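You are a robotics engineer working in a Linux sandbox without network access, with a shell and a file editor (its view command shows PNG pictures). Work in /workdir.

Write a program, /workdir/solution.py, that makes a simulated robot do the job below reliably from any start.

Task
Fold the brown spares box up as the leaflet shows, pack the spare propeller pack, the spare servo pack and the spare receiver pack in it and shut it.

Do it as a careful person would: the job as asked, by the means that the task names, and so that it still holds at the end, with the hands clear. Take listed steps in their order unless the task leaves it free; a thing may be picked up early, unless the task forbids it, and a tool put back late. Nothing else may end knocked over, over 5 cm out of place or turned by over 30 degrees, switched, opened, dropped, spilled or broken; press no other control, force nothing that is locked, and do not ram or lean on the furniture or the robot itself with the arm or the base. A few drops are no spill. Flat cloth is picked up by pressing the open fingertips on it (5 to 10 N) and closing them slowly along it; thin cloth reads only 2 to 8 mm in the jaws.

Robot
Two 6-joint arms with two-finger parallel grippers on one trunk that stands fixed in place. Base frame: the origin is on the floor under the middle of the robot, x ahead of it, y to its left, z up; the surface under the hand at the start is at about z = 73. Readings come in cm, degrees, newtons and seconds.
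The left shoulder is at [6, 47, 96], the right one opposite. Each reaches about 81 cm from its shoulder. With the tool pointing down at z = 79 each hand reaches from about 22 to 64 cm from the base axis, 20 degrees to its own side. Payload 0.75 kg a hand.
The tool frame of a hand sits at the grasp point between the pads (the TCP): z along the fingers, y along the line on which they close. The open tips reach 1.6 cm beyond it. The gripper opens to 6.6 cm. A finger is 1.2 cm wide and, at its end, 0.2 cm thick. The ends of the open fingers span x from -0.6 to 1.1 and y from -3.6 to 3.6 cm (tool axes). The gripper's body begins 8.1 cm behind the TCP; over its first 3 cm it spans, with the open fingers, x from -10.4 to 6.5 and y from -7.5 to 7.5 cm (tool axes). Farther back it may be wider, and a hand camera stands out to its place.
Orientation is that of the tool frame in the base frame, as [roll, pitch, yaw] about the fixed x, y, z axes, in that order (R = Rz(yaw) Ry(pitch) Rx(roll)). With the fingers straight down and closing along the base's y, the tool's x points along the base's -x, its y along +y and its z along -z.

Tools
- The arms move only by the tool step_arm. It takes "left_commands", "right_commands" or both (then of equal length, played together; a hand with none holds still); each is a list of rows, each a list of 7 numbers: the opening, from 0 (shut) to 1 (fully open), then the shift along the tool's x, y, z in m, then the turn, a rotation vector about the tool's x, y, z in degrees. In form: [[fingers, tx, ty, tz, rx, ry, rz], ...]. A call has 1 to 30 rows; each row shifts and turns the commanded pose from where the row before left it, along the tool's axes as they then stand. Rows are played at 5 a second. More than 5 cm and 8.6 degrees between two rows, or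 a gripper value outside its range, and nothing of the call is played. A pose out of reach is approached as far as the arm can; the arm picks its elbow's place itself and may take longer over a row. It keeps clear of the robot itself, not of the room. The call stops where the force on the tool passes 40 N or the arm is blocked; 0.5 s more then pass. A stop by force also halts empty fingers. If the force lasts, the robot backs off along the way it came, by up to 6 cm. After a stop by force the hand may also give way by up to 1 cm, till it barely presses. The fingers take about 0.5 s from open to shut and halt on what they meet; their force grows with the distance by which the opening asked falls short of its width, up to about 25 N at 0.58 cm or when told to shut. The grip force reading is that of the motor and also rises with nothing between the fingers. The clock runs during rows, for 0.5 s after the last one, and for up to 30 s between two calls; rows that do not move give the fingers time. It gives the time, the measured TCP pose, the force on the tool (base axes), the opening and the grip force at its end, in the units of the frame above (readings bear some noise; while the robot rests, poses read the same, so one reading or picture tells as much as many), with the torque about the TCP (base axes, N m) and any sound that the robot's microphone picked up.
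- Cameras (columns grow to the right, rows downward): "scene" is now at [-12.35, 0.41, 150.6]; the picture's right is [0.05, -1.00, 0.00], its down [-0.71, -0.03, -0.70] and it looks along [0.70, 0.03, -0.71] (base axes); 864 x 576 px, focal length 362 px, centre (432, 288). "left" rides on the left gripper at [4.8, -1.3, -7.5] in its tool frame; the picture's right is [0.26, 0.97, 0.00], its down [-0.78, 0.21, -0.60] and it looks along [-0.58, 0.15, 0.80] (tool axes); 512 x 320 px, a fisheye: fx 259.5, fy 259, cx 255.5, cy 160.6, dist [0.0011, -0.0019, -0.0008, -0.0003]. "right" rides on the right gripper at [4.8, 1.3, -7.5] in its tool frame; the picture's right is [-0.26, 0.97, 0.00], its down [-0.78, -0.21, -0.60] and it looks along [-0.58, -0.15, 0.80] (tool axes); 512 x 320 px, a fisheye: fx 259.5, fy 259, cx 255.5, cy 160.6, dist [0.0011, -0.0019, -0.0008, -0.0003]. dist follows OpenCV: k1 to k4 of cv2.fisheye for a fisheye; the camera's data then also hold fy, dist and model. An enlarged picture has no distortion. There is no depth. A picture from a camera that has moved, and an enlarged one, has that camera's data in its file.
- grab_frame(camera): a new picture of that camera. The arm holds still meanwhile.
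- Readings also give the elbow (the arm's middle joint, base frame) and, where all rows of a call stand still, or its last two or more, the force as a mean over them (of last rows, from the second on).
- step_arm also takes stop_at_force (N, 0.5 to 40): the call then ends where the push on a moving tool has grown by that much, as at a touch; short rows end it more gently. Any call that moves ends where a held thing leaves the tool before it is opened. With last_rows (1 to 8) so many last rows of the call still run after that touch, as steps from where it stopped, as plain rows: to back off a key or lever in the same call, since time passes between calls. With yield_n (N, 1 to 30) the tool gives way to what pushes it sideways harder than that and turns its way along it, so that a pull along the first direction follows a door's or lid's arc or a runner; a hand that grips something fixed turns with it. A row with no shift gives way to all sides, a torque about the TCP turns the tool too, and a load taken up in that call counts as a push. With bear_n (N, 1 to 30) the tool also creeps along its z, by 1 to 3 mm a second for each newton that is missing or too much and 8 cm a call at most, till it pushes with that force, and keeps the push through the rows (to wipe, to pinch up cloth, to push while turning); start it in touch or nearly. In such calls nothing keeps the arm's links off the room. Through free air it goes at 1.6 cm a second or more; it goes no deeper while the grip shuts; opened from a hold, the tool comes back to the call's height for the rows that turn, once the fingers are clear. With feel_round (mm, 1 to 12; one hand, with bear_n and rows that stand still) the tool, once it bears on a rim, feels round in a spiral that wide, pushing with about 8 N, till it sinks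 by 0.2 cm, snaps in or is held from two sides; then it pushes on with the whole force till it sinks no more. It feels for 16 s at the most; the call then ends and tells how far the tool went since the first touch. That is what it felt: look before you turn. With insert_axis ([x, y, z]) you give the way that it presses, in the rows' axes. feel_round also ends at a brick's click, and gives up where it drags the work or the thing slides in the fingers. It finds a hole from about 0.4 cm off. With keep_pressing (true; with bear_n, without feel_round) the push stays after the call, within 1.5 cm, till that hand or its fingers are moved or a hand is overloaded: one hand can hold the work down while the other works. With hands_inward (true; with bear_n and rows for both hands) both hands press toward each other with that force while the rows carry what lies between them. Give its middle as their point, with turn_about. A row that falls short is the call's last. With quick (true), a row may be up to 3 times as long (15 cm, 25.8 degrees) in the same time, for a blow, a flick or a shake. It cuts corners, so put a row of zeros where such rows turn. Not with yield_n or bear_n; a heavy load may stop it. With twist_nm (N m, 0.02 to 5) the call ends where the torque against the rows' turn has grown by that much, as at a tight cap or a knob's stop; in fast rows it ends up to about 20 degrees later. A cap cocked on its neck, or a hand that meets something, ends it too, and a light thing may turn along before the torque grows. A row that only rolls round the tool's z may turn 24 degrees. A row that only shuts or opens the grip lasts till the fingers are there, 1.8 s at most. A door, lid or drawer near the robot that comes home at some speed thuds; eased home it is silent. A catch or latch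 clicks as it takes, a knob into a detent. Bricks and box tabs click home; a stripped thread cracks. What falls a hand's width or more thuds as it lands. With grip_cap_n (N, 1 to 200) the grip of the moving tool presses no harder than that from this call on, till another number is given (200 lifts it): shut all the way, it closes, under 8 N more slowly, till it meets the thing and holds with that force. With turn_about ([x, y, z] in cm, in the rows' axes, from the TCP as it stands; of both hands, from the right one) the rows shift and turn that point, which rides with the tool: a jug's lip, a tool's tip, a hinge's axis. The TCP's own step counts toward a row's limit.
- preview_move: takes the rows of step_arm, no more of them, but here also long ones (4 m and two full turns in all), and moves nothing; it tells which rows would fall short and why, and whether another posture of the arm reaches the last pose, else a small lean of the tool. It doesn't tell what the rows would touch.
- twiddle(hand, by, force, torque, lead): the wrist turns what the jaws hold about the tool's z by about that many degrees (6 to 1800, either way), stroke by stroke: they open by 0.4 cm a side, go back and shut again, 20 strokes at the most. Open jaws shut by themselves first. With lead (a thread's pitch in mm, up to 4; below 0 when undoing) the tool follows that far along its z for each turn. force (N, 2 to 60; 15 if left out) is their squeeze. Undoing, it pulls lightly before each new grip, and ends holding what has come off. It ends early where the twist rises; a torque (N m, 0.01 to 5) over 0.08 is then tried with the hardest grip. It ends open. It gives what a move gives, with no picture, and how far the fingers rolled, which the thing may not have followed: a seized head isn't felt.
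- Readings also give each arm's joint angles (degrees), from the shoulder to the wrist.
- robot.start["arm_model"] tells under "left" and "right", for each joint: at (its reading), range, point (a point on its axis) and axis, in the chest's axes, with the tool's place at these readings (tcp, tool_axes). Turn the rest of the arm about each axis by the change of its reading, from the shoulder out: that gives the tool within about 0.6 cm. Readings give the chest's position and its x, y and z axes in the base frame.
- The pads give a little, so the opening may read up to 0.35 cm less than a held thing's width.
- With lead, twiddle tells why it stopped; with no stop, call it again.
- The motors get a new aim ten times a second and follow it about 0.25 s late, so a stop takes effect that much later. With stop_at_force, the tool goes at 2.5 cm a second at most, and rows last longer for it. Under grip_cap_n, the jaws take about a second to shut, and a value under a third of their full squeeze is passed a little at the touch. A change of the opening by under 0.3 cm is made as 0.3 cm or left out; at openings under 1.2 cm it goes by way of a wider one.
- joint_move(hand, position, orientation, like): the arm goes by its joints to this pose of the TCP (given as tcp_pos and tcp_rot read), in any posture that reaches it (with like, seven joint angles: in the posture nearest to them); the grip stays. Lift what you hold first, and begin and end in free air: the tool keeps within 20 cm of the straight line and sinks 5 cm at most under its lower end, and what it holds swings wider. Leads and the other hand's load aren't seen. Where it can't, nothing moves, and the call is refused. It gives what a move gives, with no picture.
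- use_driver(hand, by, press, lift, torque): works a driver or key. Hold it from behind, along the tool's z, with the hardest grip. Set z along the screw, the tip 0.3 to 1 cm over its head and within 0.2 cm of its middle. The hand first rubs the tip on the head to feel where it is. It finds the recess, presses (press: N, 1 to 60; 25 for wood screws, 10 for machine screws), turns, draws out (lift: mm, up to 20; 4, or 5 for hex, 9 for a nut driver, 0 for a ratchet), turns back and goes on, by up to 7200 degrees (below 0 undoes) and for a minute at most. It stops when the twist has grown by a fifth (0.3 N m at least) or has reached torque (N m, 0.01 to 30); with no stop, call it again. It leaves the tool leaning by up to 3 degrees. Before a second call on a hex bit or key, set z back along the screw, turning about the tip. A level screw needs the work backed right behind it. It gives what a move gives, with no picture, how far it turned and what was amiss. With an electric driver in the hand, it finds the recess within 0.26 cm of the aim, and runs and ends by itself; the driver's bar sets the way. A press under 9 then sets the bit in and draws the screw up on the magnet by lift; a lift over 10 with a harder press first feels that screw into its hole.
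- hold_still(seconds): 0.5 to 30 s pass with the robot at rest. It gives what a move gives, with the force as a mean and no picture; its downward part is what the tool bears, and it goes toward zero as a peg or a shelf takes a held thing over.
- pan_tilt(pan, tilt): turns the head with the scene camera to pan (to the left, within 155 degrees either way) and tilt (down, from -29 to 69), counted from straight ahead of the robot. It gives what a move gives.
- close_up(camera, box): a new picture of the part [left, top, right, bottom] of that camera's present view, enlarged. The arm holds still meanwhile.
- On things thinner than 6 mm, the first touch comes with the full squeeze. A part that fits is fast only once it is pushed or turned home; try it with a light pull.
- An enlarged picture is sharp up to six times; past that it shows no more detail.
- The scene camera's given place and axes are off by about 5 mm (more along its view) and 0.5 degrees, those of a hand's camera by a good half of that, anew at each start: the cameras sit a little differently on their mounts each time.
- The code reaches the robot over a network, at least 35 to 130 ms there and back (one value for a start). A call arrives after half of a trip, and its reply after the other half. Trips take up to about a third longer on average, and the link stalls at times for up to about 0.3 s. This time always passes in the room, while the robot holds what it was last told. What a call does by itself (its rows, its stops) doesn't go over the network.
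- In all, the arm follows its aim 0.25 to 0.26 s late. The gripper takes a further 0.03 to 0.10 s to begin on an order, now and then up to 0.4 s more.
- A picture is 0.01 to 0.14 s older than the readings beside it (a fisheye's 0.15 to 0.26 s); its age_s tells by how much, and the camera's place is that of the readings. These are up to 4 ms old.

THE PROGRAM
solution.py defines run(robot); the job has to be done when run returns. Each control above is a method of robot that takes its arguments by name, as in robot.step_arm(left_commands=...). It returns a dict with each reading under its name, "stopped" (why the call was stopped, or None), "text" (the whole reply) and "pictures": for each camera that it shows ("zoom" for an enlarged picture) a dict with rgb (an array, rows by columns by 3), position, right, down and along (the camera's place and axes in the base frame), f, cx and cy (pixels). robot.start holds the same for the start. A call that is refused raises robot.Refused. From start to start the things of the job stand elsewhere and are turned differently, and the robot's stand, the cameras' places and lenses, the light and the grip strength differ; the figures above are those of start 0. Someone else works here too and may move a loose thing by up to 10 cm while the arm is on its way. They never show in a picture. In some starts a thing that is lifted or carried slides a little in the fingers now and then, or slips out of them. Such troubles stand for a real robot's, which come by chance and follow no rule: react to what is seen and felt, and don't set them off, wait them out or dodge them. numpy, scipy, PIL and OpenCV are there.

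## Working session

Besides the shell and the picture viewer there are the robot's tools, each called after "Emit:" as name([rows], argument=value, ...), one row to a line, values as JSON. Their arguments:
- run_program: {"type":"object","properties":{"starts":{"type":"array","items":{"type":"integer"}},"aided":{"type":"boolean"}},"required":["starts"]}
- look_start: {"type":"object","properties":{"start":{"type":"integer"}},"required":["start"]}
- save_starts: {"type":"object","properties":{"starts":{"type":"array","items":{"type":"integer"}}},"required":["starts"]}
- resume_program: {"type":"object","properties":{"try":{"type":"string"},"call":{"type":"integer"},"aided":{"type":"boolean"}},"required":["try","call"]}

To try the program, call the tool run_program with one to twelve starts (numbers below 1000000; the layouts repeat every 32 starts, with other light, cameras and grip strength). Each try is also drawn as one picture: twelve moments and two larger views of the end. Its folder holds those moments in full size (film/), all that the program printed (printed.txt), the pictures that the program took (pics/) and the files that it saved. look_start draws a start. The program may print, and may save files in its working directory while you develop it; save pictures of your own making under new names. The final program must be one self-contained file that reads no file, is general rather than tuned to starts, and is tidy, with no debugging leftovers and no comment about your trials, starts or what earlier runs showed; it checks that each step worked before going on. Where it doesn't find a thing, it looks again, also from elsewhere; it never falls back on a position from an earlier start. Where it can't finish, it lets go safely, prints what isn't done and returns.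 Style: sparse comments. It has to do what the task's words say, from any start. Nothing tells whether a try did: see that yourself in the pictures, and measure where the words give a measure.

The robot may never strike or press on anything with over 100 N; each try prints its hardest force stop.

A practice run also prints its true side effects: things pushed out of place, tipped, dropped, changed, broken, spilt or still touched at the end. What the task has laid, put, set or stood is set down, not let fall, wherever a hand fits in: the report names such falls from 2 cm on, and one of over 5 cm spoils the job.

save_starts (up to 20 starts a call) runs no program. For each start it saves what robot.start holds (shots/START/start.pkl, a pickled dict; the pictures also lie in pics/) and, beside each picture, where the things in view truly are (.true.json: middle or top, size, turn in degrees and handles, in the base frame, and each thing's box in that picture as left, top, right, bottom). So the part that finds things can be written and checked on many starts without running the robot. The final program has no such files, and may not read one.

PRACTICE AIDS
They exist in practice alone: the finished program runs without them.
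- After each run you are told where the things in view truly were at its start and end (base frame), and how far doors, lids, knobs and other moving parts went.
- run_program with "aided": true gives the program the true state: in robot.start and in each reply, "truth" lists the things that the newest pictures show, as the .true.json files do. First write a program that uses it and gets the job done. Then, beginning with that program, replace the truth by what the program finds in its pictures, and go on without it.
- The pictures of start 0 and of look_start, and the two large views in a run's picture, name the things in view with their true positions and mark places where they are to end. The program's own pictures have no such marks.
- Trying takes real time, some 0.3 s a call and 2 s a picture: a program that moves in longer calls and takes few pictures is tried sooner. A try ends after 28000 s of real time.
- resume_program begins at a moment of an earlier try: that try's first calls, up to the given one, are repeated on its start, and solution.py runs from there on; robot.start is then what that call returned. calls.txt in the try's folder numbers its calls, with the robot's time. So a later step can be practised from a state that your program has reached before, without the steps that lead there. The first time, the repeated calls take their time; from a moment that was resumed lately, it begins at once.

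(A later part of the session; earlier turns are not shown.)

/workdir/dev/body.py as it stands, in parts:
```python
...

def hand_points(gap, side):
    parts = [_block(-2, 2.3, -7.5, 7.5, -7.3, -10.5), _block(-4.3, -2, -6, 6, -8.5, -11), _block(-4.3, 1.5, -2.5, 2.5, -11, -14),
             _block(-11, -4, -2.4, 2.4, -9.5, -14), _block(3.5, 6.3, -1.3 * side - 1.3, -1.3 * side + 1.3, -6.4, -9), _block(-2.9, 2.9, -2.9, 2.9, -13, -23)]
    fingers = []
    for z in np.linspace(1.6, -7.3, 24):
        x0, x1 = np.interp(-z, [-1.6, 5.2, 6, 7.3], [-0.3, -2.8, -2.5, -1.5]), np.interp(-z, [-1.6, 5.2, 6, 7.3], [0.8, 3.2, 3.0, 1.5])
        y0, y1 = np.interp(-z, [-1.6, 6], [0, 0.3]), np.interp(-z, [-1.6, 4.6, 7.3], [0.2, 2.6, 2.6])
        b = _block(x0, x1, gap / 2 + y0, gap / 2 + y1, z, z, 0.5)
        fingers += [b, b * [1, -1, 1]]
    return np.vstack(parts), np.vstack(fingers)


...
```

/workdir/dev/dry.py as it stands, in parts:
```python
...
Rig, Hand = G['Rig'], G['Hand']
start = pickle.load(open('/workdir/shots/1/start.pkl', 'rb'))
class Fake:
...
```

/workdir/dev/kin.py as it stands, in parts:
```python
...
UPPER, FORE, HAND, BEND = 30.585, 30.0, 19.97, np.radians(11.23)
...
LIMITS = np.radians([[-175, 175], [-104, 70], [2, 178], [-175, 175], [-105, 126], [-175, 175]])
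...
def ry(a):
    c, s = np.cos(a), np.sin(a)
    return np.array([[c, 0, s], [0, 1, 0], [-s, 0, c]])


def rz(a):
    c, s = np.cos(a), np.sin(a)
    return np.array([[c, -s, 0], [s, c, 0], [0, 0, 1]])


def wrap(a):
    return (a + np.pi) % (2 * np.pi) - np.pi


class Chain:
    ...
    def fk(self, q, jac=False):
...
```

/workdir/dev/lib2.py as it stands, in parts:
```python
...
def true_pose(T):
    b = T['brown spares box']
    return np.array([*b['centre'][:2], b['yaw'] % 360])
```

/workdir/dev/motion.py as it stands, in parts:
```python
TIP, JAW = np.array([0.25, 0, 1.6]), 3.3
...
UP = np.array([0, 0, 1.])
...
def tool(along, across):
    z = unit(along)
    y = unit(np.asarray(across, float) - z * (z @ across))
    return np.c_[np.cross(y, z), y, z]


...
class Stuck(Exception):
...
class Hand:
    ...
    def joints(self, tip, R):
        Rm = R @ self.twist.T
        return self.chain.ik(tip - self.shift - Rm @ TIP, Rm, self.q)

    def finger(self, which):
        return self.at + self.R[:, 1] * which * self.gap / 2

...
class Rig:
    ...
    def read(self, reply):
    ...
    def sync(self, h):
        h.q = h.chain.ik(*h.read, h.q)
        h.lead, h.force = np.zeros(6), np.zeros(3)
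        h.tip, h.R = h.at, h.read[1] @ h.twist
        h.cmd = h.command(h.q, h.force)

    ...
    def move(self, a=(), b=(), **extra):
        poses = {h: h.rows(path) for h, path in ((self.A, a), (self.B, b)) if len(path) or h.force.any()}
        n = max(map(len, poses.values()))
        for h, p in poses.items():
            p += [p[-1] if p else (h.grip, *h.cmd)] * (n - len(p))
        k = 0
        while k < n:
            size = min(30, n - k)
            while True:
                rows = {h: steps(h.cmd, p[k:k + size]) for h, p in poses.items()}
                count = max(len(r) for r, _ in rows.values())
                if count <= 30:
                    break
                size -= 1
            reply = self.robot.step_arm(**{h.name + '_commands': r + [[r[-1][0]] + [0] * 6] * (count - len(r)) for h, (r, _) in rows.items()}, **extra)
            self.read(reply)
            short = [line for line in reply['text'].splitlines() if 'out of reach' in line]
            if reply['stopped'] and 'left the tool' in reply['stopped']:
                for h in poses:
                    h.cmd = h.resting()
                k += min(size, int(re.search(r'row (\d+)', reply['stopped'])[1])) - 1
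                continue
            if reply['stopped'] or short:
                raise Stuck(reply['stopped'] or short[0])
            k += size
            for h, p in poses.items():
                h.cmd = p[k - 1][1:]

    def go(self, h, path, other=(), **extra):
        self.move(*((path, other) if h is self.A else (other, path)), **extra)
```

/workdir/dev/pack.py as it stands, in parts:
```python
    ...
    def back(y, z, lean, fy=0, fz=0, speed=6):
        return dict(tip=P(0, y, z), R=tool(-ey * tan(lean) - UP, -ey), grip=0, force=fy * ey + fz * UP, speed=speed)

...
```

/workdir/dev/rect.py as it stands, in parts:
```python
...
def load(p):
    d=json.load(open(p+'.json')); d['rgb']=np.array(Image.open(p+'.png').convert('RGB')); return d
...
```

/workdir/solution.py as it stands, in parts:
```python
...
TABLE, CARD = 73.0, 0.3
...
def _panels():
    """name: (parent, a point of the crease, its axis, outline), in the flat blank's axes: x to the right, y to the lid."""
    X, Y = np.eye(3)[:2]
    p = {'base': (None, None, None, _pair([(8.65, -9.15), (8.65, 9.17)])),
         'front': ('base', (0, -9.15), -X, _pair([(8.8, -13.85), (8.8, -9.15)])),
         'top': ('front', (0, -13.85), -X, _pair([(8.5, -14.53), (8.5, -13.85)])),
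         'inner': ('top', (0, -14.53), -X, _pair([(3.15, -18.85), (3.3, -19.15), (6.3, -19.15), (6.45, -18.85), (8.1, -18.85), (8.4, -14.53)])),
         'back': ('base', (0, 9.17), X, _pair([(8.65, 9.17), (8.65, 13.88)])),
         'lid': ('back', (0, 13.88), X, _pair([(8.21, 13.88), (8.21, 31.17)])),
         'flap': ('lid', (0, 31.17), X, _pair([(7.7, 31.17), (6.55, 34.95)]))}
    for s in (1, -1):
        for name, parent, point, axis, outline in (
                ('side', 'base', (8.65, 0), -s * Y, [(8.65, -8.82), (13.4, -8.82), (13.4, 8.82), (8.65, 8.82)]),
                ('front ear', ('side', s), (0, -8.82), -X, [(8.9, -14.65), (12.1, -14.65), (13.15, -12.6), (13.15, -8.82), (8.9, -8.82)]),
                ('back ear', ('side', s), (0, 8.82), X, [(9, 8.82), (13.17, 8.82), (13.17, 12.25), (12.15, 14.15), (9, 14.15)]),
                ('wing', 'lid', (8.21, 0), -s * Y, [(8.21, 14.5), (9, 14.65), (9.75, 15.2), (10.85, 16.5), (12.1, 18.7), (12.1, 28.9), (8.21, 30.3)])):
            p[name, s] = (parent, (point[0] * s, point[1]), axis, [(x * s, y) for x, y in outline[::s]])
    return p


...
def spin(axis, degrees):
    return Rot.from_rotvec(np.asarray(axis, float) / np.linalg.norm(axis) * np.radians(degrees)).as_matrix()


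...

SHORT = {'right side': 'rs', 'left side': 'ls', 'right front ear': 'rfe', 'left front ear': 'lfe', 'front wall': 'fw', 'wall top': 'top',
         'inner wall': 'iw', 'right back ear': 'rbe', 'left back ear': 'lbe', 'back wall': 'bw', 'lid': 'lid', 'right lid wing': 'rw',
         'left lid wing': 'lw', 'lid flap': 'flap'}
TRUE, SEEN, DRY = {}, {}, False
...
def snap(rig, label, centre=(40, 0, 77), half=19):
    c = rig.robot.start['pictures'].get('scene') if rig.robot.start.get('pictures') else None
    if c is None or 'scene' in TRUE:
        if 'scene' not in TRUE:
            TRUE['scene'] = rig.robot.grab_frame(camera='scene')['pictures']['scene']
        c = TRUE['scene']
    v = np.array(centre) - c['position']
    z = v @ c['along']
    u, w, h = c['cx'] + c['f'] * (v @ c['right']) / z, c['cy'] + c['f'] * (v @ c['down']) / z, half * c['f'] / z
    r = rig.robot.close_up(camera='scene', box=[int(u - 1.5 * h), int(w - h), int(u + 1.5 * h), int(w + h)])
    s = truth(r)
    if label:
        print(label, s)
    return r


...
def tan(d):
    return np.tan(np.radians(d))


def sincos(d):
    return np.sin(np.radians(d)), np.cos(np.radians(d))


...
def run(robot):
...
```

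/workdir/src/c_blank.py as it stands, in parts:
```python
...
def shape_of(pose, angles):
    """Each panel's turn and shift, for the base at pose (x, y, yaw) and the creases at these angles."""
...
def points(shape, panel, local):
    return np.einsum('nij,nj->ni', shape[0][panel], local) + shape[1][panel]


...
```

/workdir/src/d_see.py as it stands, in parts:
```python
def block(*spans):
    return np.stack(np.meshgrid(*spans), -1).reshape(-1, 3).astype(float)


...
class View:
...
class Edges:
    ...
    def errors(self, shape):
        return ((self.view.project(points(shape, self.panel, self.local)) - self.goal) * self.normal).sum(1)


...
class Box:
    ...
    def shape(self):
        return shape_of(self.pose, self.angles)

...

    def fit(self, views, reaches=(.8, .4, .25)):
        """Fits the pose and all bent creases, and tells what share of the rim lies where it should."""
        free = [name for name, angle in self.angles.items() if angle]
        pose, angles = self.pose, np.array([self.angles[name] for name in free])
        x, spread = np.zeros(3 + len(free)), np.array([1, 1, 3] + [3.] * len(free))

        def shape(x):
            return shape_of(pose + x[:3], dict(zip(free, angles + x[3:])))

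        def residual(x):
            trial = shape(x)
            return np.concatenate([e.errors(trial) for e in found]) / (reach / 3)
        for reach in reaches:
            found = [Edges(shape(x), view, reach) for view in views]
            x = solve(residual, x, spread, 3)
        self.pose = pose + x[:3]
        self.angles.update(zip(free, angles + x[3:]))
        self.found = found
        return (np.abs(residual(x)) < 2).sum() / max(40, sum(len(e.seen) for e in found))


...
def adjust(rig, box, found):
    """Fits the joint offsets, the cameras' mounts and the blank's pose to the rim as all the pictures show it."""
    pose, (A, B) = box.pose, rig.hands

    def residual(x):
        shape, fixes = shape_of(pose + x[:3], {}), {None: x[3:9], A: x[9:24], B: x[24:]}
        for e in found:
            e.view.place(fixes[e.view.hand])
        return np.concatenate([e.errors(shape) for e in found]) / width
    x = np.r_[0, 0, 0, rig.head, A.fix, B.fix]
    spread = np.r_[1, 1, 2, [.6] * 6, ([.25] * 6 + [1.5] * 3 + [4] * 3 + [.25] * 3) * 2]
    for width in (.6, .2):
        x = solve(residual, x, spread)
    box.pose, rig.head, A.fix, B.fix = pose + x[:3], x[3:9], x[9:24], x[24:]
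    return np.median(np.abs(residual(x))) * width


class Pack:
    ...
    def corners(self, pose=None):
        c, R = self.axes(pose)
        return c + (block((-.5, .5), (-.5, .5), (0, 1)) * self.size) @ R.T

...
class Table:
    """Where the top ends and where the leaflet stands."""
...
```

```bash
cd /workdir; cat > src/e_job.py <<'E'


LOOKS = ((0, 90, -110), (40, 50, -55), (50, 95, 0), (25, 130, 55), (45, 115, 120), (5, 90, 10), (45, 60, 60), (35, 115, -70), (15, 45, 130))
REACH = 55.5


def within_reach(h, tip, R):
    """The same fingertip place, with the tool leaning toward the shoulder as far as that takes."""
    axis = np.cross(tip - h.chain.s, UP)
    for lean in range(0, 60, 2):
        S = spin(axis, lean) @ R
        if np.linalg.norm(tip - S[:, 2] * (HAND + TIP[2]) - h.chain.s) < REACH:
            break
    return dict(tip=tip, R=S)


def apart(pose, other):
    return np.linalg.norm(pose[:2] - other[:2]) + 20 * abs(wrap(np.radians(pose[2] - other[2])))


class Job:
    def __init__(self, robot):
        self.rig, self.box, self.table = Rig(robot, robot.start), Box(), None
        self.packs = [Pack('servo', (6, 4.5, 2), 0), Pack('receiver', (7, 4.5, 2), 2), Pack('propeller', (13.5, 4, 1.8), 1)]
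        self.scene = None

    def rest(self, *hands):
        for h in hands or self.rig.hands:
            self.rig.jump(h, np.array([28, 43. * h.side, 101]), tool(-UP, [0, 1, 0]))

    def withdraw(self):
        """Lets go, and backs both hands off."""
        rig = self.rig
        rig.sync()
        rig.move(*[[dict(grip=min(1, h.gap / OPEN + .3)), dict(rows=4)] for h in rig.hands])
        for h in rig.hands:
            for way in (-5 * h.R[:, 2], 7 * UP):
                try:
                    if h.tip[2] < TABLE + 24:
                        rig.go(h, [dict(within_reach(h, h.tip + way, h.R), speed=6)])
                except Stuck:
                    rig.sync()
        self.rest()

    def zoom(self, X):
        picture = self.scene
        v = (X @ self.rig.flip - picture['position']) @ np.c_[picture['right'], picture['down'], picture['along']]
        uv = v[:, :2] / v[:, 2:] * picture['f'] + [picture['cx'], picture['cy']]
        half = max(50, (np.ptp(uv, axis=0) / [3, 2]).max() + 8) * np.array([1.5, 1])
        middle = np.clip((uv.min(0) + uv.max(0)) / 2, half, picture['rgb'].shape[1::-1] - half)
        frame = np.clip(np.r_[middle - half, middle + half], 0, picture['rgb'].shape[1::-1] * 2).astype(int).tolist()
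        return View(self.rig, self.rig.call('close_up', camera='scene', box=frame)['pictures']['zoom'])

    def overview(self):
        return self.zoom(block((22, 72), (-54, 54), [TABLE]))

    def view_from(self, h):
        return View(self.rig, self.rig.call('grab_frame', camera=h.name)['pictures'][h.name], h)

    def look(self, *hands, scans=()):
        """Updates the box's pose and creases; each scan is a crease and the range of angles it may have."""
        box = self.box
        for attempt in range(3):
            if attempt == 2:
                self.withdraw()
            if attempt:
                box.sweep(self.overview())
            X = np.vstack(corners(box.shape()) + [X for name, _, high in scans for X in corners(shape_of(box.pose, {**box.angles, name: high}))])
            views = [self.zoom(X)] + [self.view_from(h) for h in hands if attempt < 2]
            box.fit(views, (2, 1, .5), False)
            for scan in scans:
                box.scan(views, *scan)
            if box.fit(views) > .5:
                if attempt == 2:
                    raise Stuck('the box was lost from sight')
                return
        raise Stuck('the box is not to be seen')

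    def approach(self, *stations):
        """Sends hands to their stations, and looks from there."""
        pose = self.box.pose
        for h, station in stations:
            self.rig.jump(h, **station)
        self.look(*(h for h, _ in stations))
        if apart(pose, self.box.pose) > 2.5:
            raise Stuck('the box has moved')
        return self.box.frame()

    def survey(self):
        rig, box = self.rig, self.box
        rig.call('pan_tilt', pan=0, tilt=55)
        self.rest()
        self.scene = rig.call('grab_frame', camera='scene')['pictures']['scene']
        box.sweep(self.overview())
        if np.cos(np.radians(box.pose[2])) > 0:
            self.rig = Rig(rig.robot, rig.last, rig.flip[1, 1] > 0)
            box.pose = box.pose * [1, -1, -1] + [0, 0, 180]
        box.pose[2] %= 360
        self.look()

    def calibrate(self):
        """Looks at the flat blank from many sides, to learn where the hands and the cameras truly are."""
        rig, box = self.rig, self.box
        self.look()
        found = list(box.found)
        for h in rig.hands:
            rig.go(h, [dict(grip=1)])
            aim = box.frame()[0](0, 4 - 10 * h.side)
            aim[:2] = np.clip(aim[:2], (38, -14), (42, 14)) * [1, 0] + [0, h.side * np.clip(aim[1] * h.side, 7, 16)]
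            for lean, heading, roll in LOOKS:
                R = tool(tan(lean) * rz(-np.radians(heading) * h.side)[:, 0] - UP, [0, 1, 0])
                R = R @ rz(np.radians(roll) * h.side - h.joints(aim - 16 * R[:, 2], R)[5])
                rig.jump(h, **within_reach(h, aim + R @ [3, 0, -16], R))
                rig.call('hold_still', seconds=.5)
                edges = register(box.shape(), self.view_from(h))
                if edges:
                    found.append(edges)
                    if sum(e.view.hand is h for e in found) in (1, 3):
                        adjust(rig, box, found)
            self.rest(h)
        error = adjust(rig, box, found)
        rig.sync()
        pose = box.pose
        self.look()
        return error < .06 and apart(pose, box.pose) < .4 and all(sum(e.view.hand is h for e in found) >= 5 for h in rig.hands)
E
python3 - <<'E'
p='/workdir/src/d_see.py'; s=open(p).read()
s=s.replace('''def fit(self, views, reaches=(.8, .4, .25)):
        """Fits the pose and all bent creases, and tells what share of the rim lies where it should."""
        free = [name for name, angle in self.angles.items() if angle]
''','''def fit(self, views, reaches=(.6, .4, .25), creases=True):
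        """Fits the pose and the bent creases, and tells what share of the rim lies where it should."""
        free = [name for name, angle in self.angles.items() if angle and creases]
''').replace("return shape_of(pose + x[:3], dict(zip(free, angles + x[3:])))","return shape_of(pose + x[:3], {**self.angles, **dict(zip(free, angles + x[3:]))})")
open(p,'w').write(s)
E
cat > src/f_fold.py <<'E'


PIN = 19
FAR_SIDE, BACK_PLACE, LID_PLACE = np.array([37, 2.5, 180]), np.array([36.5, 2, 180]), np.array([37.5, 3, 180])


def side_place(job, s):
    return np.array([max(43.5, job.table.near + 15.4), 6, 180]) if s > 0 else FAR_SIDE


def drag(job, goal):
    """Slides the blank under two fingertips."""
    rig, box = job.rig, job.box
    A, B = rig.hands
    spots = {A: (0, -4), B: (0, 20)}

    def stance(h, pose, z):
        G = rz(np.radians(pose[2]))
        return within_reach(h, np.array([*pose[:2], TABLE + z]) + G @ [*spots[h], 0], tool(G[:, 1] * h.side * tan(20) - UP, G[:, 0]))
    for _ in range(4):
        if apart(box.pose, goal) < 1.5:
            return
        job.approach(*((h, stance(h, box.pose, 11)) for h in (B, A)))
        rig.move(*[[dict(stance(h, box.pose, 1.5), grip=0), dict(stance(h, box.pose, .3), speed=3), dict(force=-7 * UP), dict(rows=2)] for h in (A, B)])
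        paths = {h: [] for h in (A, B)}
        for share in np.linspace(0, 1, int(apart(box.pose, goal)) + 4)[1:]:
            for h, path in paths.items():
                push = stance(h, goal, .3)['tip'] - h.tip
                path.append(dict(stance(h, box.pose + (goal - box.pose) * share, .3), force=-7 * UP + min(6, 3 * len(path) + 3) * push / max(1, np.linalg.norm(push))))
        rig.move(*[path + [dict(rows=2)] for path in paths.values()])
        rig.move(*[[dict(force=NONE), within_reach(h, h.tip + 11 * UP, h.R)] for h in (A, B)])
        box.pose = goal
        job.look()
    raise Stuck('the blank does not slide')


def pin_station(box, y, x=0):
    P, ex, ey = box.frame()
    return dict(tip=P(x, y, 10), R=tool(-ey * .9 - UP, ex))


def pin(job, y, force):
    P, B = job.box.frame()[0], job.rig.B
    job.rig.go(B, [dict(tip=P(0, y, 1.7), grip=0), dict(tip=P(0, y, .4), speed=3), dict(force=-5 * UP), dict(rows=1)])
    job.rig.go(B, [dict(tip=B.at, force=-force * UP)])


def unpin(job):
    return [dict(force=NONE), dict(tip=job.rig.B.tip + 10 * UP + 3 * job.box.frame()[2])]


def fold_side(job, s):
    """Breaks the crease by a lift at the cut edge, then sweeps the side far over, as it springs back."""
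    rig, box = job.rig, job.box
    A, B = rig.hands
    drag(job, side_place(job, s))
    P, ex, ey = box.frame()
    y, width, push = -4.5, 4.75, 17

    def at(x, z, **more):
        R = tool(-s * ex * tan(12) + ey * tan(12 if s > 0 else 20) - UP, ex - s * ey * tan(13))
        return dict(tip=P(s * x, y, z), R=R, finger=s, **more)

    def where():
        p = A.finger(s) - P(0, 0)
        return s * p @ ex, p[2]
    P, ex, ey = job.approach((A, at(14.4, 10)), (B, pin_station(box, -.5, s)))
    out = s * ex
    rig.move([dict(grip=1), at(14.4, 1.5), at(14.4, .1, speed=3), dict(force=-6 * UP), dict(rows=2)],
             [dict(tip=P(s, -.5, 1.5), grip=0), dict(tip=P(s, -.5, .4), speed=3), dict(force=-6 * UP), dict(rows=2)])
    floor = where()[1]
    rig.move([at(13.2, floor, force=-7 * UP, speed=3), dict(force=-push * out - 6 * UP, rows=5), dict(rows=2)],
             [dict(tip=B.at, force=-PIN * UP, rows=3), dict(force=-PIN * UP + .65 * push * out, rows=5)])
    edge = where()[0]
    note(job, 'edge', floor, edge, A.felt, B.felt)

    def lift(a):
        sn, cs = sincos(min(a, 30))
        return at(edge - width * (1 - cs), floor + width * sincos(a)[0], force=-push * out + UP * min(a / 12, 1) * ((7 - push * sn) / cs + 4), speed=3)
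    aim = 25
    rig.move([lift(a) for a in (0, 6, 12, 18, aim)] + [dict(rows=1)])
    for _ in range(5):
        angle = np.degrees(np.arcsin(np.clip((where()[1] - floor) / width, -1, 1)))
        if angle > 28:
            break
        aim += max(3, .7 * (31 - angle))
        rig.move([lift(aim), dict(rows=1)])
    note(job, 'lift', angle, aim, where())
    rig.move([dict(force=NONE), at(14.4, 2.4, speed=5), at(14.3, floor, speed=4), dict(force=-5 * UP)],
             [dict(force=-PIN * UP, rows=6), dict(force=NONE), dict(tip=P(s, -.5, 1.5)), dict(tip=P(0, 3, 1.5)), dict(tip=P(0, 3, .4), speed=4), dict(force=-PIN * UP)])

    def sweep(a):
        sn, cs = sincos(a)
        z = np.interp(a, [15, 45, 75], [0, 2, 3.2]) if a < 78 else 3.3 * sn
        x = width * cs - (width * sn - z) * tan(12) if a < 78 else 3.3 * cs
        force = -out * np.interp(a, [15, 45, 75, 135], [13, 10, 8, 7]) + UP * np.interp(a, [15, 25, 45, 75, 135], [0, 6, 2, -1, -9])
        return at(edge + .5 - width + x, floor + z, grip=np.interp(a, [60, 90], [1, .6]), force=force, speed=3)
    rig.move([at(13, floor, speed=3), dict(force=-12 * out - 4 * UP)], [dict(force=-PIN * UP + 4 * out)])
    for angles in ((15, 22, 30), (45, 60), (75, 90, 105), (120, 133)):
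        rig.move([sweep(a) for a in angles] + [dict(rows=1)])
    rig.move([dict(rows=4)])
    z = where()[1]
    for _ in range(11):
        rig.move([dict(force=A.force - 1.3 * UP, tip=A.tip - .05 * UP - .04 * out), dict(rows=1)])
        if z - where()[1] > .45:
            break
    note(job, 'pressed', z, where(), A.felt, peek=A)
    rig.move([dict(sweep(120), force=-3 * out), dict(sweep(100), force=NONE), at(10.5, 4, speed=4, grip=.8), at(11, 12)], [dict(force=-PIN * UP)])
    rig.move([], unpin(job))
    box.angles['side', s] = 86
    for ear in ('front ear', 'back ear'):
        box.angles[ear, s] = -10
    job.look(A, scans=[(('side', s), 0, 108), (('front ear', s), -45, 15), (('back ear', s), -45, 15)])


def twist_ear(job, h, name, s):
    """Grips an ear from above, turns it right back onto its side, and lets it spring out to square."""
    rig, box = job.rig, job.box
    P, ex, ey = box.frame()
    end, start, top = (-1 if name == 'front ear' else 1), box.angles[name, s], 160
    reach = 4.5 if end < 0 else 4.2

    def pose(a, back=0, **more):
        up = spin(-s * ey, 91) @ ex * s
        flap = spin(end * s * up, a) @ ey * end
        return dict(tip=P(8.65 * s, 8.82 * end, .15) + up * (2.7 + back) + flap * reach, R=tool(-up, np.cross(up, flap) * flip), **more)
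    rolls = {}
    for flip in (1, -1):
        middle = pose((top - 10) / 2)
        rolls[flip] = abs(h.joints(middle['tip'], middle['R'])[5])
    flip = min(rolls, key=rolls.get)
    P, ex, ey = job.approach((h, pose(start, 8)))
    rig.go(h, [dict(grip=.7), pose(start, speed=6), dict(grip=0, rows=3), dict(rows=2)])
    if h.gap < .08:
        raise Stuck(f'the {name} is not in the jaws')
    rig.go(h, [pose(a) for a in np.linspace(start, top, 15)[1:]] + [dict(rows=1)])
    note(job, 'ear', h.gap, h.felt, peek=h)
    rig.call('hold_still', seconds=3)
    rig.go(h, [pose(a) for a in np.linspace(top, 90, 6)[1:]] + [dict(grip=.3), dict(rows=2), pose(90, 8)])
    box.angles[name, s] = 90
    job.look(h, scans=[((name, s), -20, 130)])


def fold_front_ear(job, s):
    drag(job, FAR_SIDE)
    job.approach((job.rig.B, pin_station(job.box, 11.5)))
    pin(job, 11.5, 15)
    twist_ear(job, job.rig.A, 'front ear', s)
    job.rig.move([], unpin(job))


def lift_front(job):
    """Bends the inner wall's end off the table, so that a finger can get under it."""
    rig, box = job.rig, job.box
    A, B = rig.hands
    P, ex, ey = box.frame()
    length, push = 9.5, 13

    def at(y, z, **more):
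        return dict(tip=P(0, y, z), R=tool(ey * tan(11) - UP, -ey), finger=1, **more)
    P, ex, ey = job.approach((A, at(-20.2, 11)), (B, pin_station(box, 3)))
    pin(job, 3, PIN)
    rig.move([dict(grip=1), at(-20.2, 1.5), at(-20.2, .1, speed=3), dict(force=-6 * UP), dict(rows=2)])
    floor = A.finger(1)[2] - TABLE
    rig.move([at(-18.7, floor, force=4 * ey - 5 * UP, speed=3), dict(force=push * ey - 5 * UP, rows=4), dict(rows=2)],
             [dict(rows=3), dict(force=-PIN * UP - .3 * push * ey, rows=4)])
    edge = (A.finger(1) - P(0, 0)) @ ey

    def lift(a):
        sn, cs = sincos(a)
        return at(edge + length * (1 - cs), floor + length * sn, force=push * (ey * cs - UP * sn) + min(a / 15, 1) * 5.5 * (UP * cs + ey * sn), speed=4)
    rig.move([lift(a) for a in (0, 5, 10, 15, 20)] + [dict(rows=1)])
    note(job, 'front lift', floor, edge, A.finger(1)[2] - TABLE, A.felt, peek=A)
    rig.move([dict(force=NONE), at(-20.5, 5.5), at(-20.5, 11)], [dict(force=-PIN * UP)])
    rig.move([], unpin(job))
    job.look(A, scans=[('inner', 0, 40)])


def raise_front(job):
    rig, box = job.rig, job.box
    A, B = rig.hands
    P, ex, ey = box.frame()

    def at(y, z, lean, gap, fy=0, fz=0, speed=4):
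        return dict(tip=P(0, y, z), R=tool(ey * tan(lean) - UP, -ey), finger=1, grip=gap / OPEN, force=fy * ey + fz * UP, speed=speed)

    def held(a, b, push):
        (sa, ca), (sb, cb) = sincos(a), sincos(b)
        return at(-9.15 - 4.7 * ca - 2.8 * cb + .3 * cb, 4.7 * sa + 2.8 * sb - .1, 89 - b, 0, push * sa, push * ca, 6)
    P, ex, ey = job.approach((A, at(-20.3, 10, 34, OPEN)), (B, pin_station(box, 5)))
    pin(job, 5, 11)
    rig.move([dict(grip=1), at(-20.2, 1.3, 34, OPEN, speed=8), at(-20.2, 0, 34, OPEN, 0, -3, 3), dict(rows=1)])
    z = A.finger(1)[2] - TABLE + .15
    rig.move([at(y, z, 34, OPEN, speed=3) for y in (-20.2, -17.4)])
    rig.move([at(-16.8, .6, 34, 5, 4, 3), at(-16, 1.5, 34, 3.5, 4, 3), at(-15.5, 2, 34, 2, 4, 3), dict(rows=1), at(-15.5, 2.2, 34, 0, 3, 3), dict(rows=3)])
    note(job, 'scoop', z, A.gap, A.felt, peek=A)
    if not .08 < A.gap < 1.2:
        raise Stuck('the inner wall is not in the jaws')
    for rows in (((15, 55, 5), (30, 60, 6), (45, 70, 6)), ((60, 78, 6), (72, 88, 5), (82, 100, 4))):
        rig.move([held(*row) for row in rows] + [dict(rows=2)])
    note(job, 'raised', A.gap, A.felt, peek=A)
    rig.move([dict(rows=8), at(-10.5, 6.8, 4, 2, 2), at(-12.9, 6.2, 19, 4), at(-16.7, 5.6, 29, 6, speed=6), at(-20, 11, 35, 6, speed=10)])
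    rig.move([], unpin(job))
    box.angles.update(front=47, top=20, inner=35)
    job.look(A, scans=[('inner', 0, 80)])


def roll_front(job):
    """Rolls the inner wall over the ears, pinches it home, and presses its tabs into their slots."""
    rig, box = job.rig, job.box
    A, B = rig.hands
    P, ex, ey = box.frame()

    def at(y, z, lean, gap, fy=0, fz=0, speed=4):
        return dict(tip=P(0, y, z), R=tool(ey * tan(lean) - UP, -ey), finger=-1, grip=gap / OPEN, force=fy * ey + fz * UP, speed=speed)
    P, ex, ey = job.approach((A, at(-19.2, 12.5, 40, 4)), (B, pin_station(box, 5)))
    pin(job, 5, 11)
    rig.move([at(-19.2, 12.5, 40, 4), at(-19.2, 6, 41, 4, speed=10), at(-15.7, 5.8, 41, 4, speed=8)])
    rig.move([at(*row) for row in ((-12.7, 7.05, 41, 4, 3, 1), (-10.2, 7.55, 41, 4, 3, 0), (-8.5, 7.05, 37, 4.2, 3, -2))])
    rig.move([at(*row) for row in ((-7.5, 6, 26, 4.2, 3, -4), (-6.9, 4.7, 15, 4.3, 2, -6), (-6.35, 3.35, 4, 4.1, 2, -7), (-6, 2.2, -1, 3.7, 0, -6),
                                   (-6.2, 1.3, -1, 3.3, 0, -5), (-6.8, 1.1, -1, 2.6, 0, -3), (-7.5, 1.2, -1, 1.9), (-8.2, 1.4, -1, 1.2, 0, 1),
                                   (-8.5, 1.5, -1, 0, 0, 1))] + [dict(rows=2)])
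    rig.clicks = 0
    for _ in range(4):
        rig.move([dict(rows=4)])
        if A.gap < 1:
            break
    note(job, 'pinched', A.gap, A.felt, peek=A)
    for force in (16, 20, 23, 26, 26, 28):
        if rig.clicks >= 2:
            break
        rig.move([dict(force=-force * UP), dict(rows=3)])
    note(job, 'pressed', force, rig.clicks, A.gap, A.felt, A.at[2] - TABLE)
    rig.move([dict(force=NONE), dict(grip=.4), dict(rows=4), dict(tip=A.tip + 10 * UP)], [dict(rows=14)] + unpin(job))
    box.angles.update(front=89, top=82, inner=99)
    job.look(A)
E
cat > dev/dbg2.py <<'E'


import pickle
SHORT = {'right side': ('side', 1), 'left side': ('side', -1), 'right front ear': ('front ear', 1), 'left front ear': ('front ear', -1), 'front wall': 'front', 'wall top': 'top',
         'inner wall': 'inner', 'right back ear': ('back ear', 1), 'left back ear': ('back ear', -1), 'back wall': 'back', 'lid': 'lid', 'right lid wing': ('wing', 1),
         'left lid wing': ('wing', -1), 'lid flap': 'flap'}
ABBR = dict(zip(SHORT.values(), 'rs ls rfe lfe fw top iw rbe lbe bw lid rw lw flap'.split()))
TRUE, SEEN, SAID, DRY, CALLS, VIEWS = {}, {}, {}, False, [0], []
np.set_printoptions(suppress=True, precision=1, linewidth=200)
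_call, _look, _view = Rig.call, Job.look, View.__init__


def fmt(v):
    if isinstance(v, (tuple, list, np.ndarray)):
        return '[' + ' '.join(f'{x:.1f}'.replace('.0', '').replace('-0 ', '0 ') if abs(x) < 5 or not isinstance(v, np.ndarray) else f'{x:.0f}' for x in v) + ']'
    return f'{v:.2f}' if isinstance(v, float) else str(v)


def call(self, control, **k):
    CALLS[0] += 1
    reply = _call(self, control, **k)
    TRUE.update({x['name']: x for x in reply.get('truth', [])})
    odd = [l for l in reply['text'].splitlines() if l.startswith(('heard', 'stopped')) or 'out of reach' in l]
    if odd or reply['stopped']:
        print(f'  >>{CALLS[0]}', (reply['stopped'] or '')[:110], *[l[:110] for l in odd if not l.startswith('stopped')])
    return reply


def true_angles(job):
    m = int(job.rig.flip[1, 1])
    return {(v if isinstance(v, str) else (v[0], v[1] * m)): TRUE['brown spares box ' + k]['now'] for k, v in SHORT.items() if 'brown spares box ' + k in TRUE}


def true_pose(job):
    b = TRUE['brown spares box']
    p = np.array([*b['centre'][:2], b['yaw']])
    return p if job.rig.flip[1, 1] > 0 else p * [1, -1, -1] + [0, 0, 180]


def note(job, label, *values, peek=None):
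    s = ''
    if peek and TRUE and PEEK:
        job.rig.call('grab_frame', camera=peek.name)
        now = true_angles(job)
        s = ' '.join(f'{ABBR[k]}={a:.0f}' for k, a in now.items() if abs(a - SEEN.get(k, 0)) > 2.5)
        SEEN.update(now)
    print(f' {CALLS[0]} {label}', *map(fmt, values), s)


def view(self, rig, picture, hand=None):
    _view(self, rig, picture, hand)
    self.saved = dict(picture=picture, hand=hand and hand.side, reply={k: v for k, v in rig.last.items() if k not in ('pictures', 'truth')}, call=CALLS[0])


def look(self, *hands, scans=()):
    box = self.box
    before = dict(pose=box.pose.copy(), angles=dict(box.angles))
    try:
        _look(self, *hands, scans=scans)
    finally:
        if not DRY:
            q = sum((np.abs(e.errors(box.shape())) < .17).sum() for e in box.found) / max(40, sum(len(e.seen) for e in box.found))
            true = true_angles(self) if TRUE else box.angles
            d = (box.pose - true_pose(self) + 180) % 360 - 180 if TRUE else NONE
            s = ' '.join(f'{ABBR[k]}={a:.0f}' + (f'({box.angles[k] - a:+.0f})' if abs(box.angles[k] - a) > 1.5 else '') for k, a in true.items()
                         if abs(a - SAID.get(k, (0, 0))[0]) > 2.5 or abs(box.angles[k] - a - SAID.get(k, (0, 0))[1]) > 3 or k in [x[0] for x in scans])
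            SAID.update({k: (a, box.angles[k] - a) for k, a in true.items() if ' ' + ABBR[k] + '=' in ' ' + s})
            SEEN.update(true)
            if s or np.abs(d - SAID.get('d', 9)).max() > .45 or apart(box.pose, SAID.get('pose', NONE)) > 1 or q < .7:
                print(f' {CALLS[0]} look {box.pose[0]:.1f},{box.pose[1]:.1f},{box.pose[2]:.0f} e{fmt(d)} q{q:.2f}', s)
                SAID.update(d=d, pose=box.pose)
            with open('looks.pkl', 'ab') as f:
                pickle.dump(dict(call=CALLS[0], before=before, scans=scans, views=[e.view.saved for e in box.found], true=true, pose=box.pose, angles=dict(box.angles),
                                 true_pose=box.pose - d, fix=(self.rig.head, self.rig.A.fix, self.rig.B.fix), flip=self.rig.flip), f)


def keep(job, name):
    """State for a resumed run."""
    state = dict(fix=(job.rig.head, job.rig.A.fix, job.rig.B.fix), flip=job.rig.flip, pose=job.box.pose, angles=job.box.angles, table=job.table and vars(job.table),
                 packs=[p.pose for p in job.packs], scene=job.scene, hands=[{k: getattr(h, k) for k in ('q', 'cmd', 'tip', 'R', 'lead', 'force', 'grip')} for h in job.rig.hands],
                 calls=CALLS[0], extra={k: v for k, v in vars(job).items() if k not in ('rig', 'box', 'table', 'packs', 'scene')})
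    pickle.dump(state, open(f'state_{CALLS[0]}.pkl', 'wb'))
    print(f'== {name} @{CALLS[0]}')


def resume(robot, blob):
    import base64, zlib
    state = pickle.loads(zlib.decompress(base64.b85decode(blob)))
    job = Job(robot)
    job.rig = rig = Rig(robot, robot.start, state['flip'][1, 1] < 0)
    rig.head, rig.A.fix, rig.B.fix = state['fix']
    rig.sync()
    for h, saved in zip(rig.hands, state['hands']):
        vars(h).update(saved)
    job.box.pose, job.box.angles, job.scene, CALLS[0] = state['pose'], state['angles'], state['scene'], state['calls']
    job.scene['rgb'] = np.zeros((576, 864, 3), np.uint8)
    job.table = Table.__new__(Table)
    vars(job.table).update(state['table'])
    vars(job).update(state['extra'])
    for p, pose in zip(job.packs, state['packs']):
        p.pose = pose
    return job


PEEK = True
Rig.call, Job.look, View.__init__ = call, look, view
E
cat > dev/mk2.sh <<'E'
#!/bin/bash
# mk2.sh RUNFILE [state.pkl]: dev build with debugging hooks
cd /workdir; cat src/[a-y]_*.py dev/dbg2.py > solution.py
if [ -n "$2" ]; then python3 - "$2" >> solution.py <<'P'
import sys, pickle, zlib, base64
s = pickle.load(open(sys.argv[1], 'rb')); s['scene'] = {k: v for k, v in s['scene'].items() if k != 'rgb'}
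print('\nBLOB =', repr(base64.b85encode(zlib.compress(pickle.dumps(s))).decode()))
P
fi
cat $1 >> solution.py; python3 -m py_compile solution.py
E
chmod +x dev/mk2.sh
cat > dev/dry2.py <<'E'
"""python3 dev/dry2.py 'cx,cy,yaw' 'statement' [-v]: dry run; prints the tightest clearances and joint ranges per step"""
exec(open('/workdir/dev/lib2.py').read().replace('[a-d]', '[a-y]'))
from scipy.spatial import cKDTree
_b = {}; exec(open('/workdir/dev/kin.py').read() + open('/workdir/dev/motion.py').read() + open('/workdir/dev/body.py').read(), _b)
verbose = '-v' in sys.argv
start = pickle.load(open('/workdir/shots/1/start.pkl', 'rb'))
class Fake:
    Refused = ZeroDivisionError
    def __getattr__(self, n):
        return lambda **k: dict(start, stopped=None, text='')
fake = Fake(); fake.start = start
job = Job(fake); rig, box = job.rig, job.box; A, B = rig.hands
box.pose = np.array(list(map(float, sys.argv[1].split(','))))
job.table = Table.__new__(Table); job.table.near = 24
def echo(self, reply):
    for h in self.hands:
        h.at, h.gap, h.facing, h.now, h.felt = h.tip, max(.3, h.grip * 6.6), h.R, h.q, NONE
Rig.read = echo; Job.look = lambda *a, **k: None; Job.view_from = lambda *a: None
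register = lambda *a: None; adjust = lambda *a: 0; box.found = []
note = lambda *a, **k: None
trace, worst = {}, {}
_cmd = Hand.command
def cmd(self, q, force):
    trace.setdefault(self, []).append(q)
    return _cmd(self, q, force)
Hand.command = cmd
def cloud(h, q):
    p, R = h.chain.fk(q); body, fingers = _b['hand_points'](h.grip * 6.6, h.side)
    Bm = rz(q[0]) @ ry(q[1] + q[2] - np.pi / 2)
    return np.vstack([p + body @ R.T, p - R[:, 2] * HAND + _b['_block'](-30, 0, -2.8, 2.8, -2.8, 2.8, 1.5) @ Bm.T]), p + fingers @ R.T
def report(kind):
    T = {h: trace.get(h, [h.q]) for h in rig.hands}; n = max(map(len, T.values()))
    card = cKDTree(points(box.shape(), RIM_PANEL, RIM[:, 0])); m = dict(hands=99, plat=99, low=99, card=99, leaf=99, q4=99, lim=99)
    for k in sorted(set(list(range(0, n, 3)) + [n - 1])):
        S = [cloud(h, T[h][min(k, len(T[h]) - 1)]) for h in T]
        m['hands'] = min(m['hands'], cKDTree(np.vstack(S[0])).query(np.vstack(S[1])[::3], distance_upper_bound=12)[0].min())
        for (P, F), h in zip(S, T):
            if h in trace:
                m['plat'] = min(m['plat'], np.hypot(np.maximum(P[:, 0] - 14.3, 0), np.maximum(P[:, 2] - 91.2, 0)).min()); m['low'] = min(m['low'], P[:, 2].min() - 73)
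                m['card'] = min(m['card'], card.query((np.vstack([P, F]) if kind == 'j' else P)[::2], distance_upper_bound=12)[0].min())
                X = np.vstack([P, F]); m['leaf'] = min(m['leaf'], 61 - (X[:, 0] - (X[:, 2] - 73) * .2)[(X[:, 2] < 105) & (abs(X[:, 1]) < 35)].max(initial=0))
    for h in trace:
        Q = np.array(trace[h]); m['lim'] = min(m['lim'], np.degrees(min((Q - LIMITS[:, 0]).min(), (LIMITS[:, 1] - Q).min())))
        if kind == 'm': m['q4'] = min(m['q4'], np.degrees(abs(Q[:, 4]).min()))
    if verbose: print(' ', kind, ''.join('AB'[h is B] for h in trace), ' '.join(f'{k} {v:.1f}' for k, v in m.items() if v < (15 if k in ('q4', 'lim') else 5)))
    for k, v in m.items(): worst[kind + ':' + k] = min(worst.get(kind + ':' + k, 99), v)
    trace.clear()
_move, _jump = Rig.move, Rig.jump
def move(self, *a, **k):
    trace.clear(); _move(self, *a, **k); report('m')
def jump(self, h, *a, **k):
    q = h.q; _jump(self, h, *a, **k); trace.clear(); trace[h] = list(np.linspace(q, h.q, 31)); report('j')
Rig.move, Rig.jump = move, jump
for st in sys.argv[2].split(';'):
    try:
        exec(st.strip())
    except Stuck as e:
        print('STUCK', e)
    if worst: print(st.strip(), '|', ' '.join(f'{k} {v:.1f}' for k, v in worst.items() if v < (15 if k[2:] in ('q4', 'lim') else 4)))
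    worst.clear()
E
python3 dev/dry2.py 51,1,182 'job.rest();job.calibrate();fold_side(job,1);fold_side(job,-1);fold_front_ear(job,1);fold_front_ear(job,-1);lift_front(job);raise_front(job);roll_front(job)';  python3 dev/dry2.py 34,-3,210 'job.rest();job.calibrate();drag(job,side_place(job,1))'; python3 dev/dry2.py 36,17,150 'job.rest();job.calibrate();drag(job,side_place(job,1))'
```

```text
job.rest() | 
job.calibrate() | 
fold_side(job,1) | m:hands 2.8 m:low 2.3 m:card 2.2 m:leaf 3.2 m:lim 11.1
fold_side(job,-1) | m:low 2.3 m:card 2.0 m:lim 8.6
fold_front_ear(job,1) | m:low 2.3
fold_front_ear(job,-1) | m:low 2.3
lift_front(job) | m:low 2.3 m:card 2.0
raise_front(job) | m:hands 4.0 m:low 2.3 m:card 2.3
roll_front(job) | m:low 2.3 m:card 1.6
job.rest() | 
job.calibrate() | 
STUCK the left arm is at the end of a joint
drag(job,side_place(job,1)) | 
job.rest() | 
job.calibrate() | 
drag(job,side_place(job,1)) | j:plat 2.8 m:plat 2.2
```

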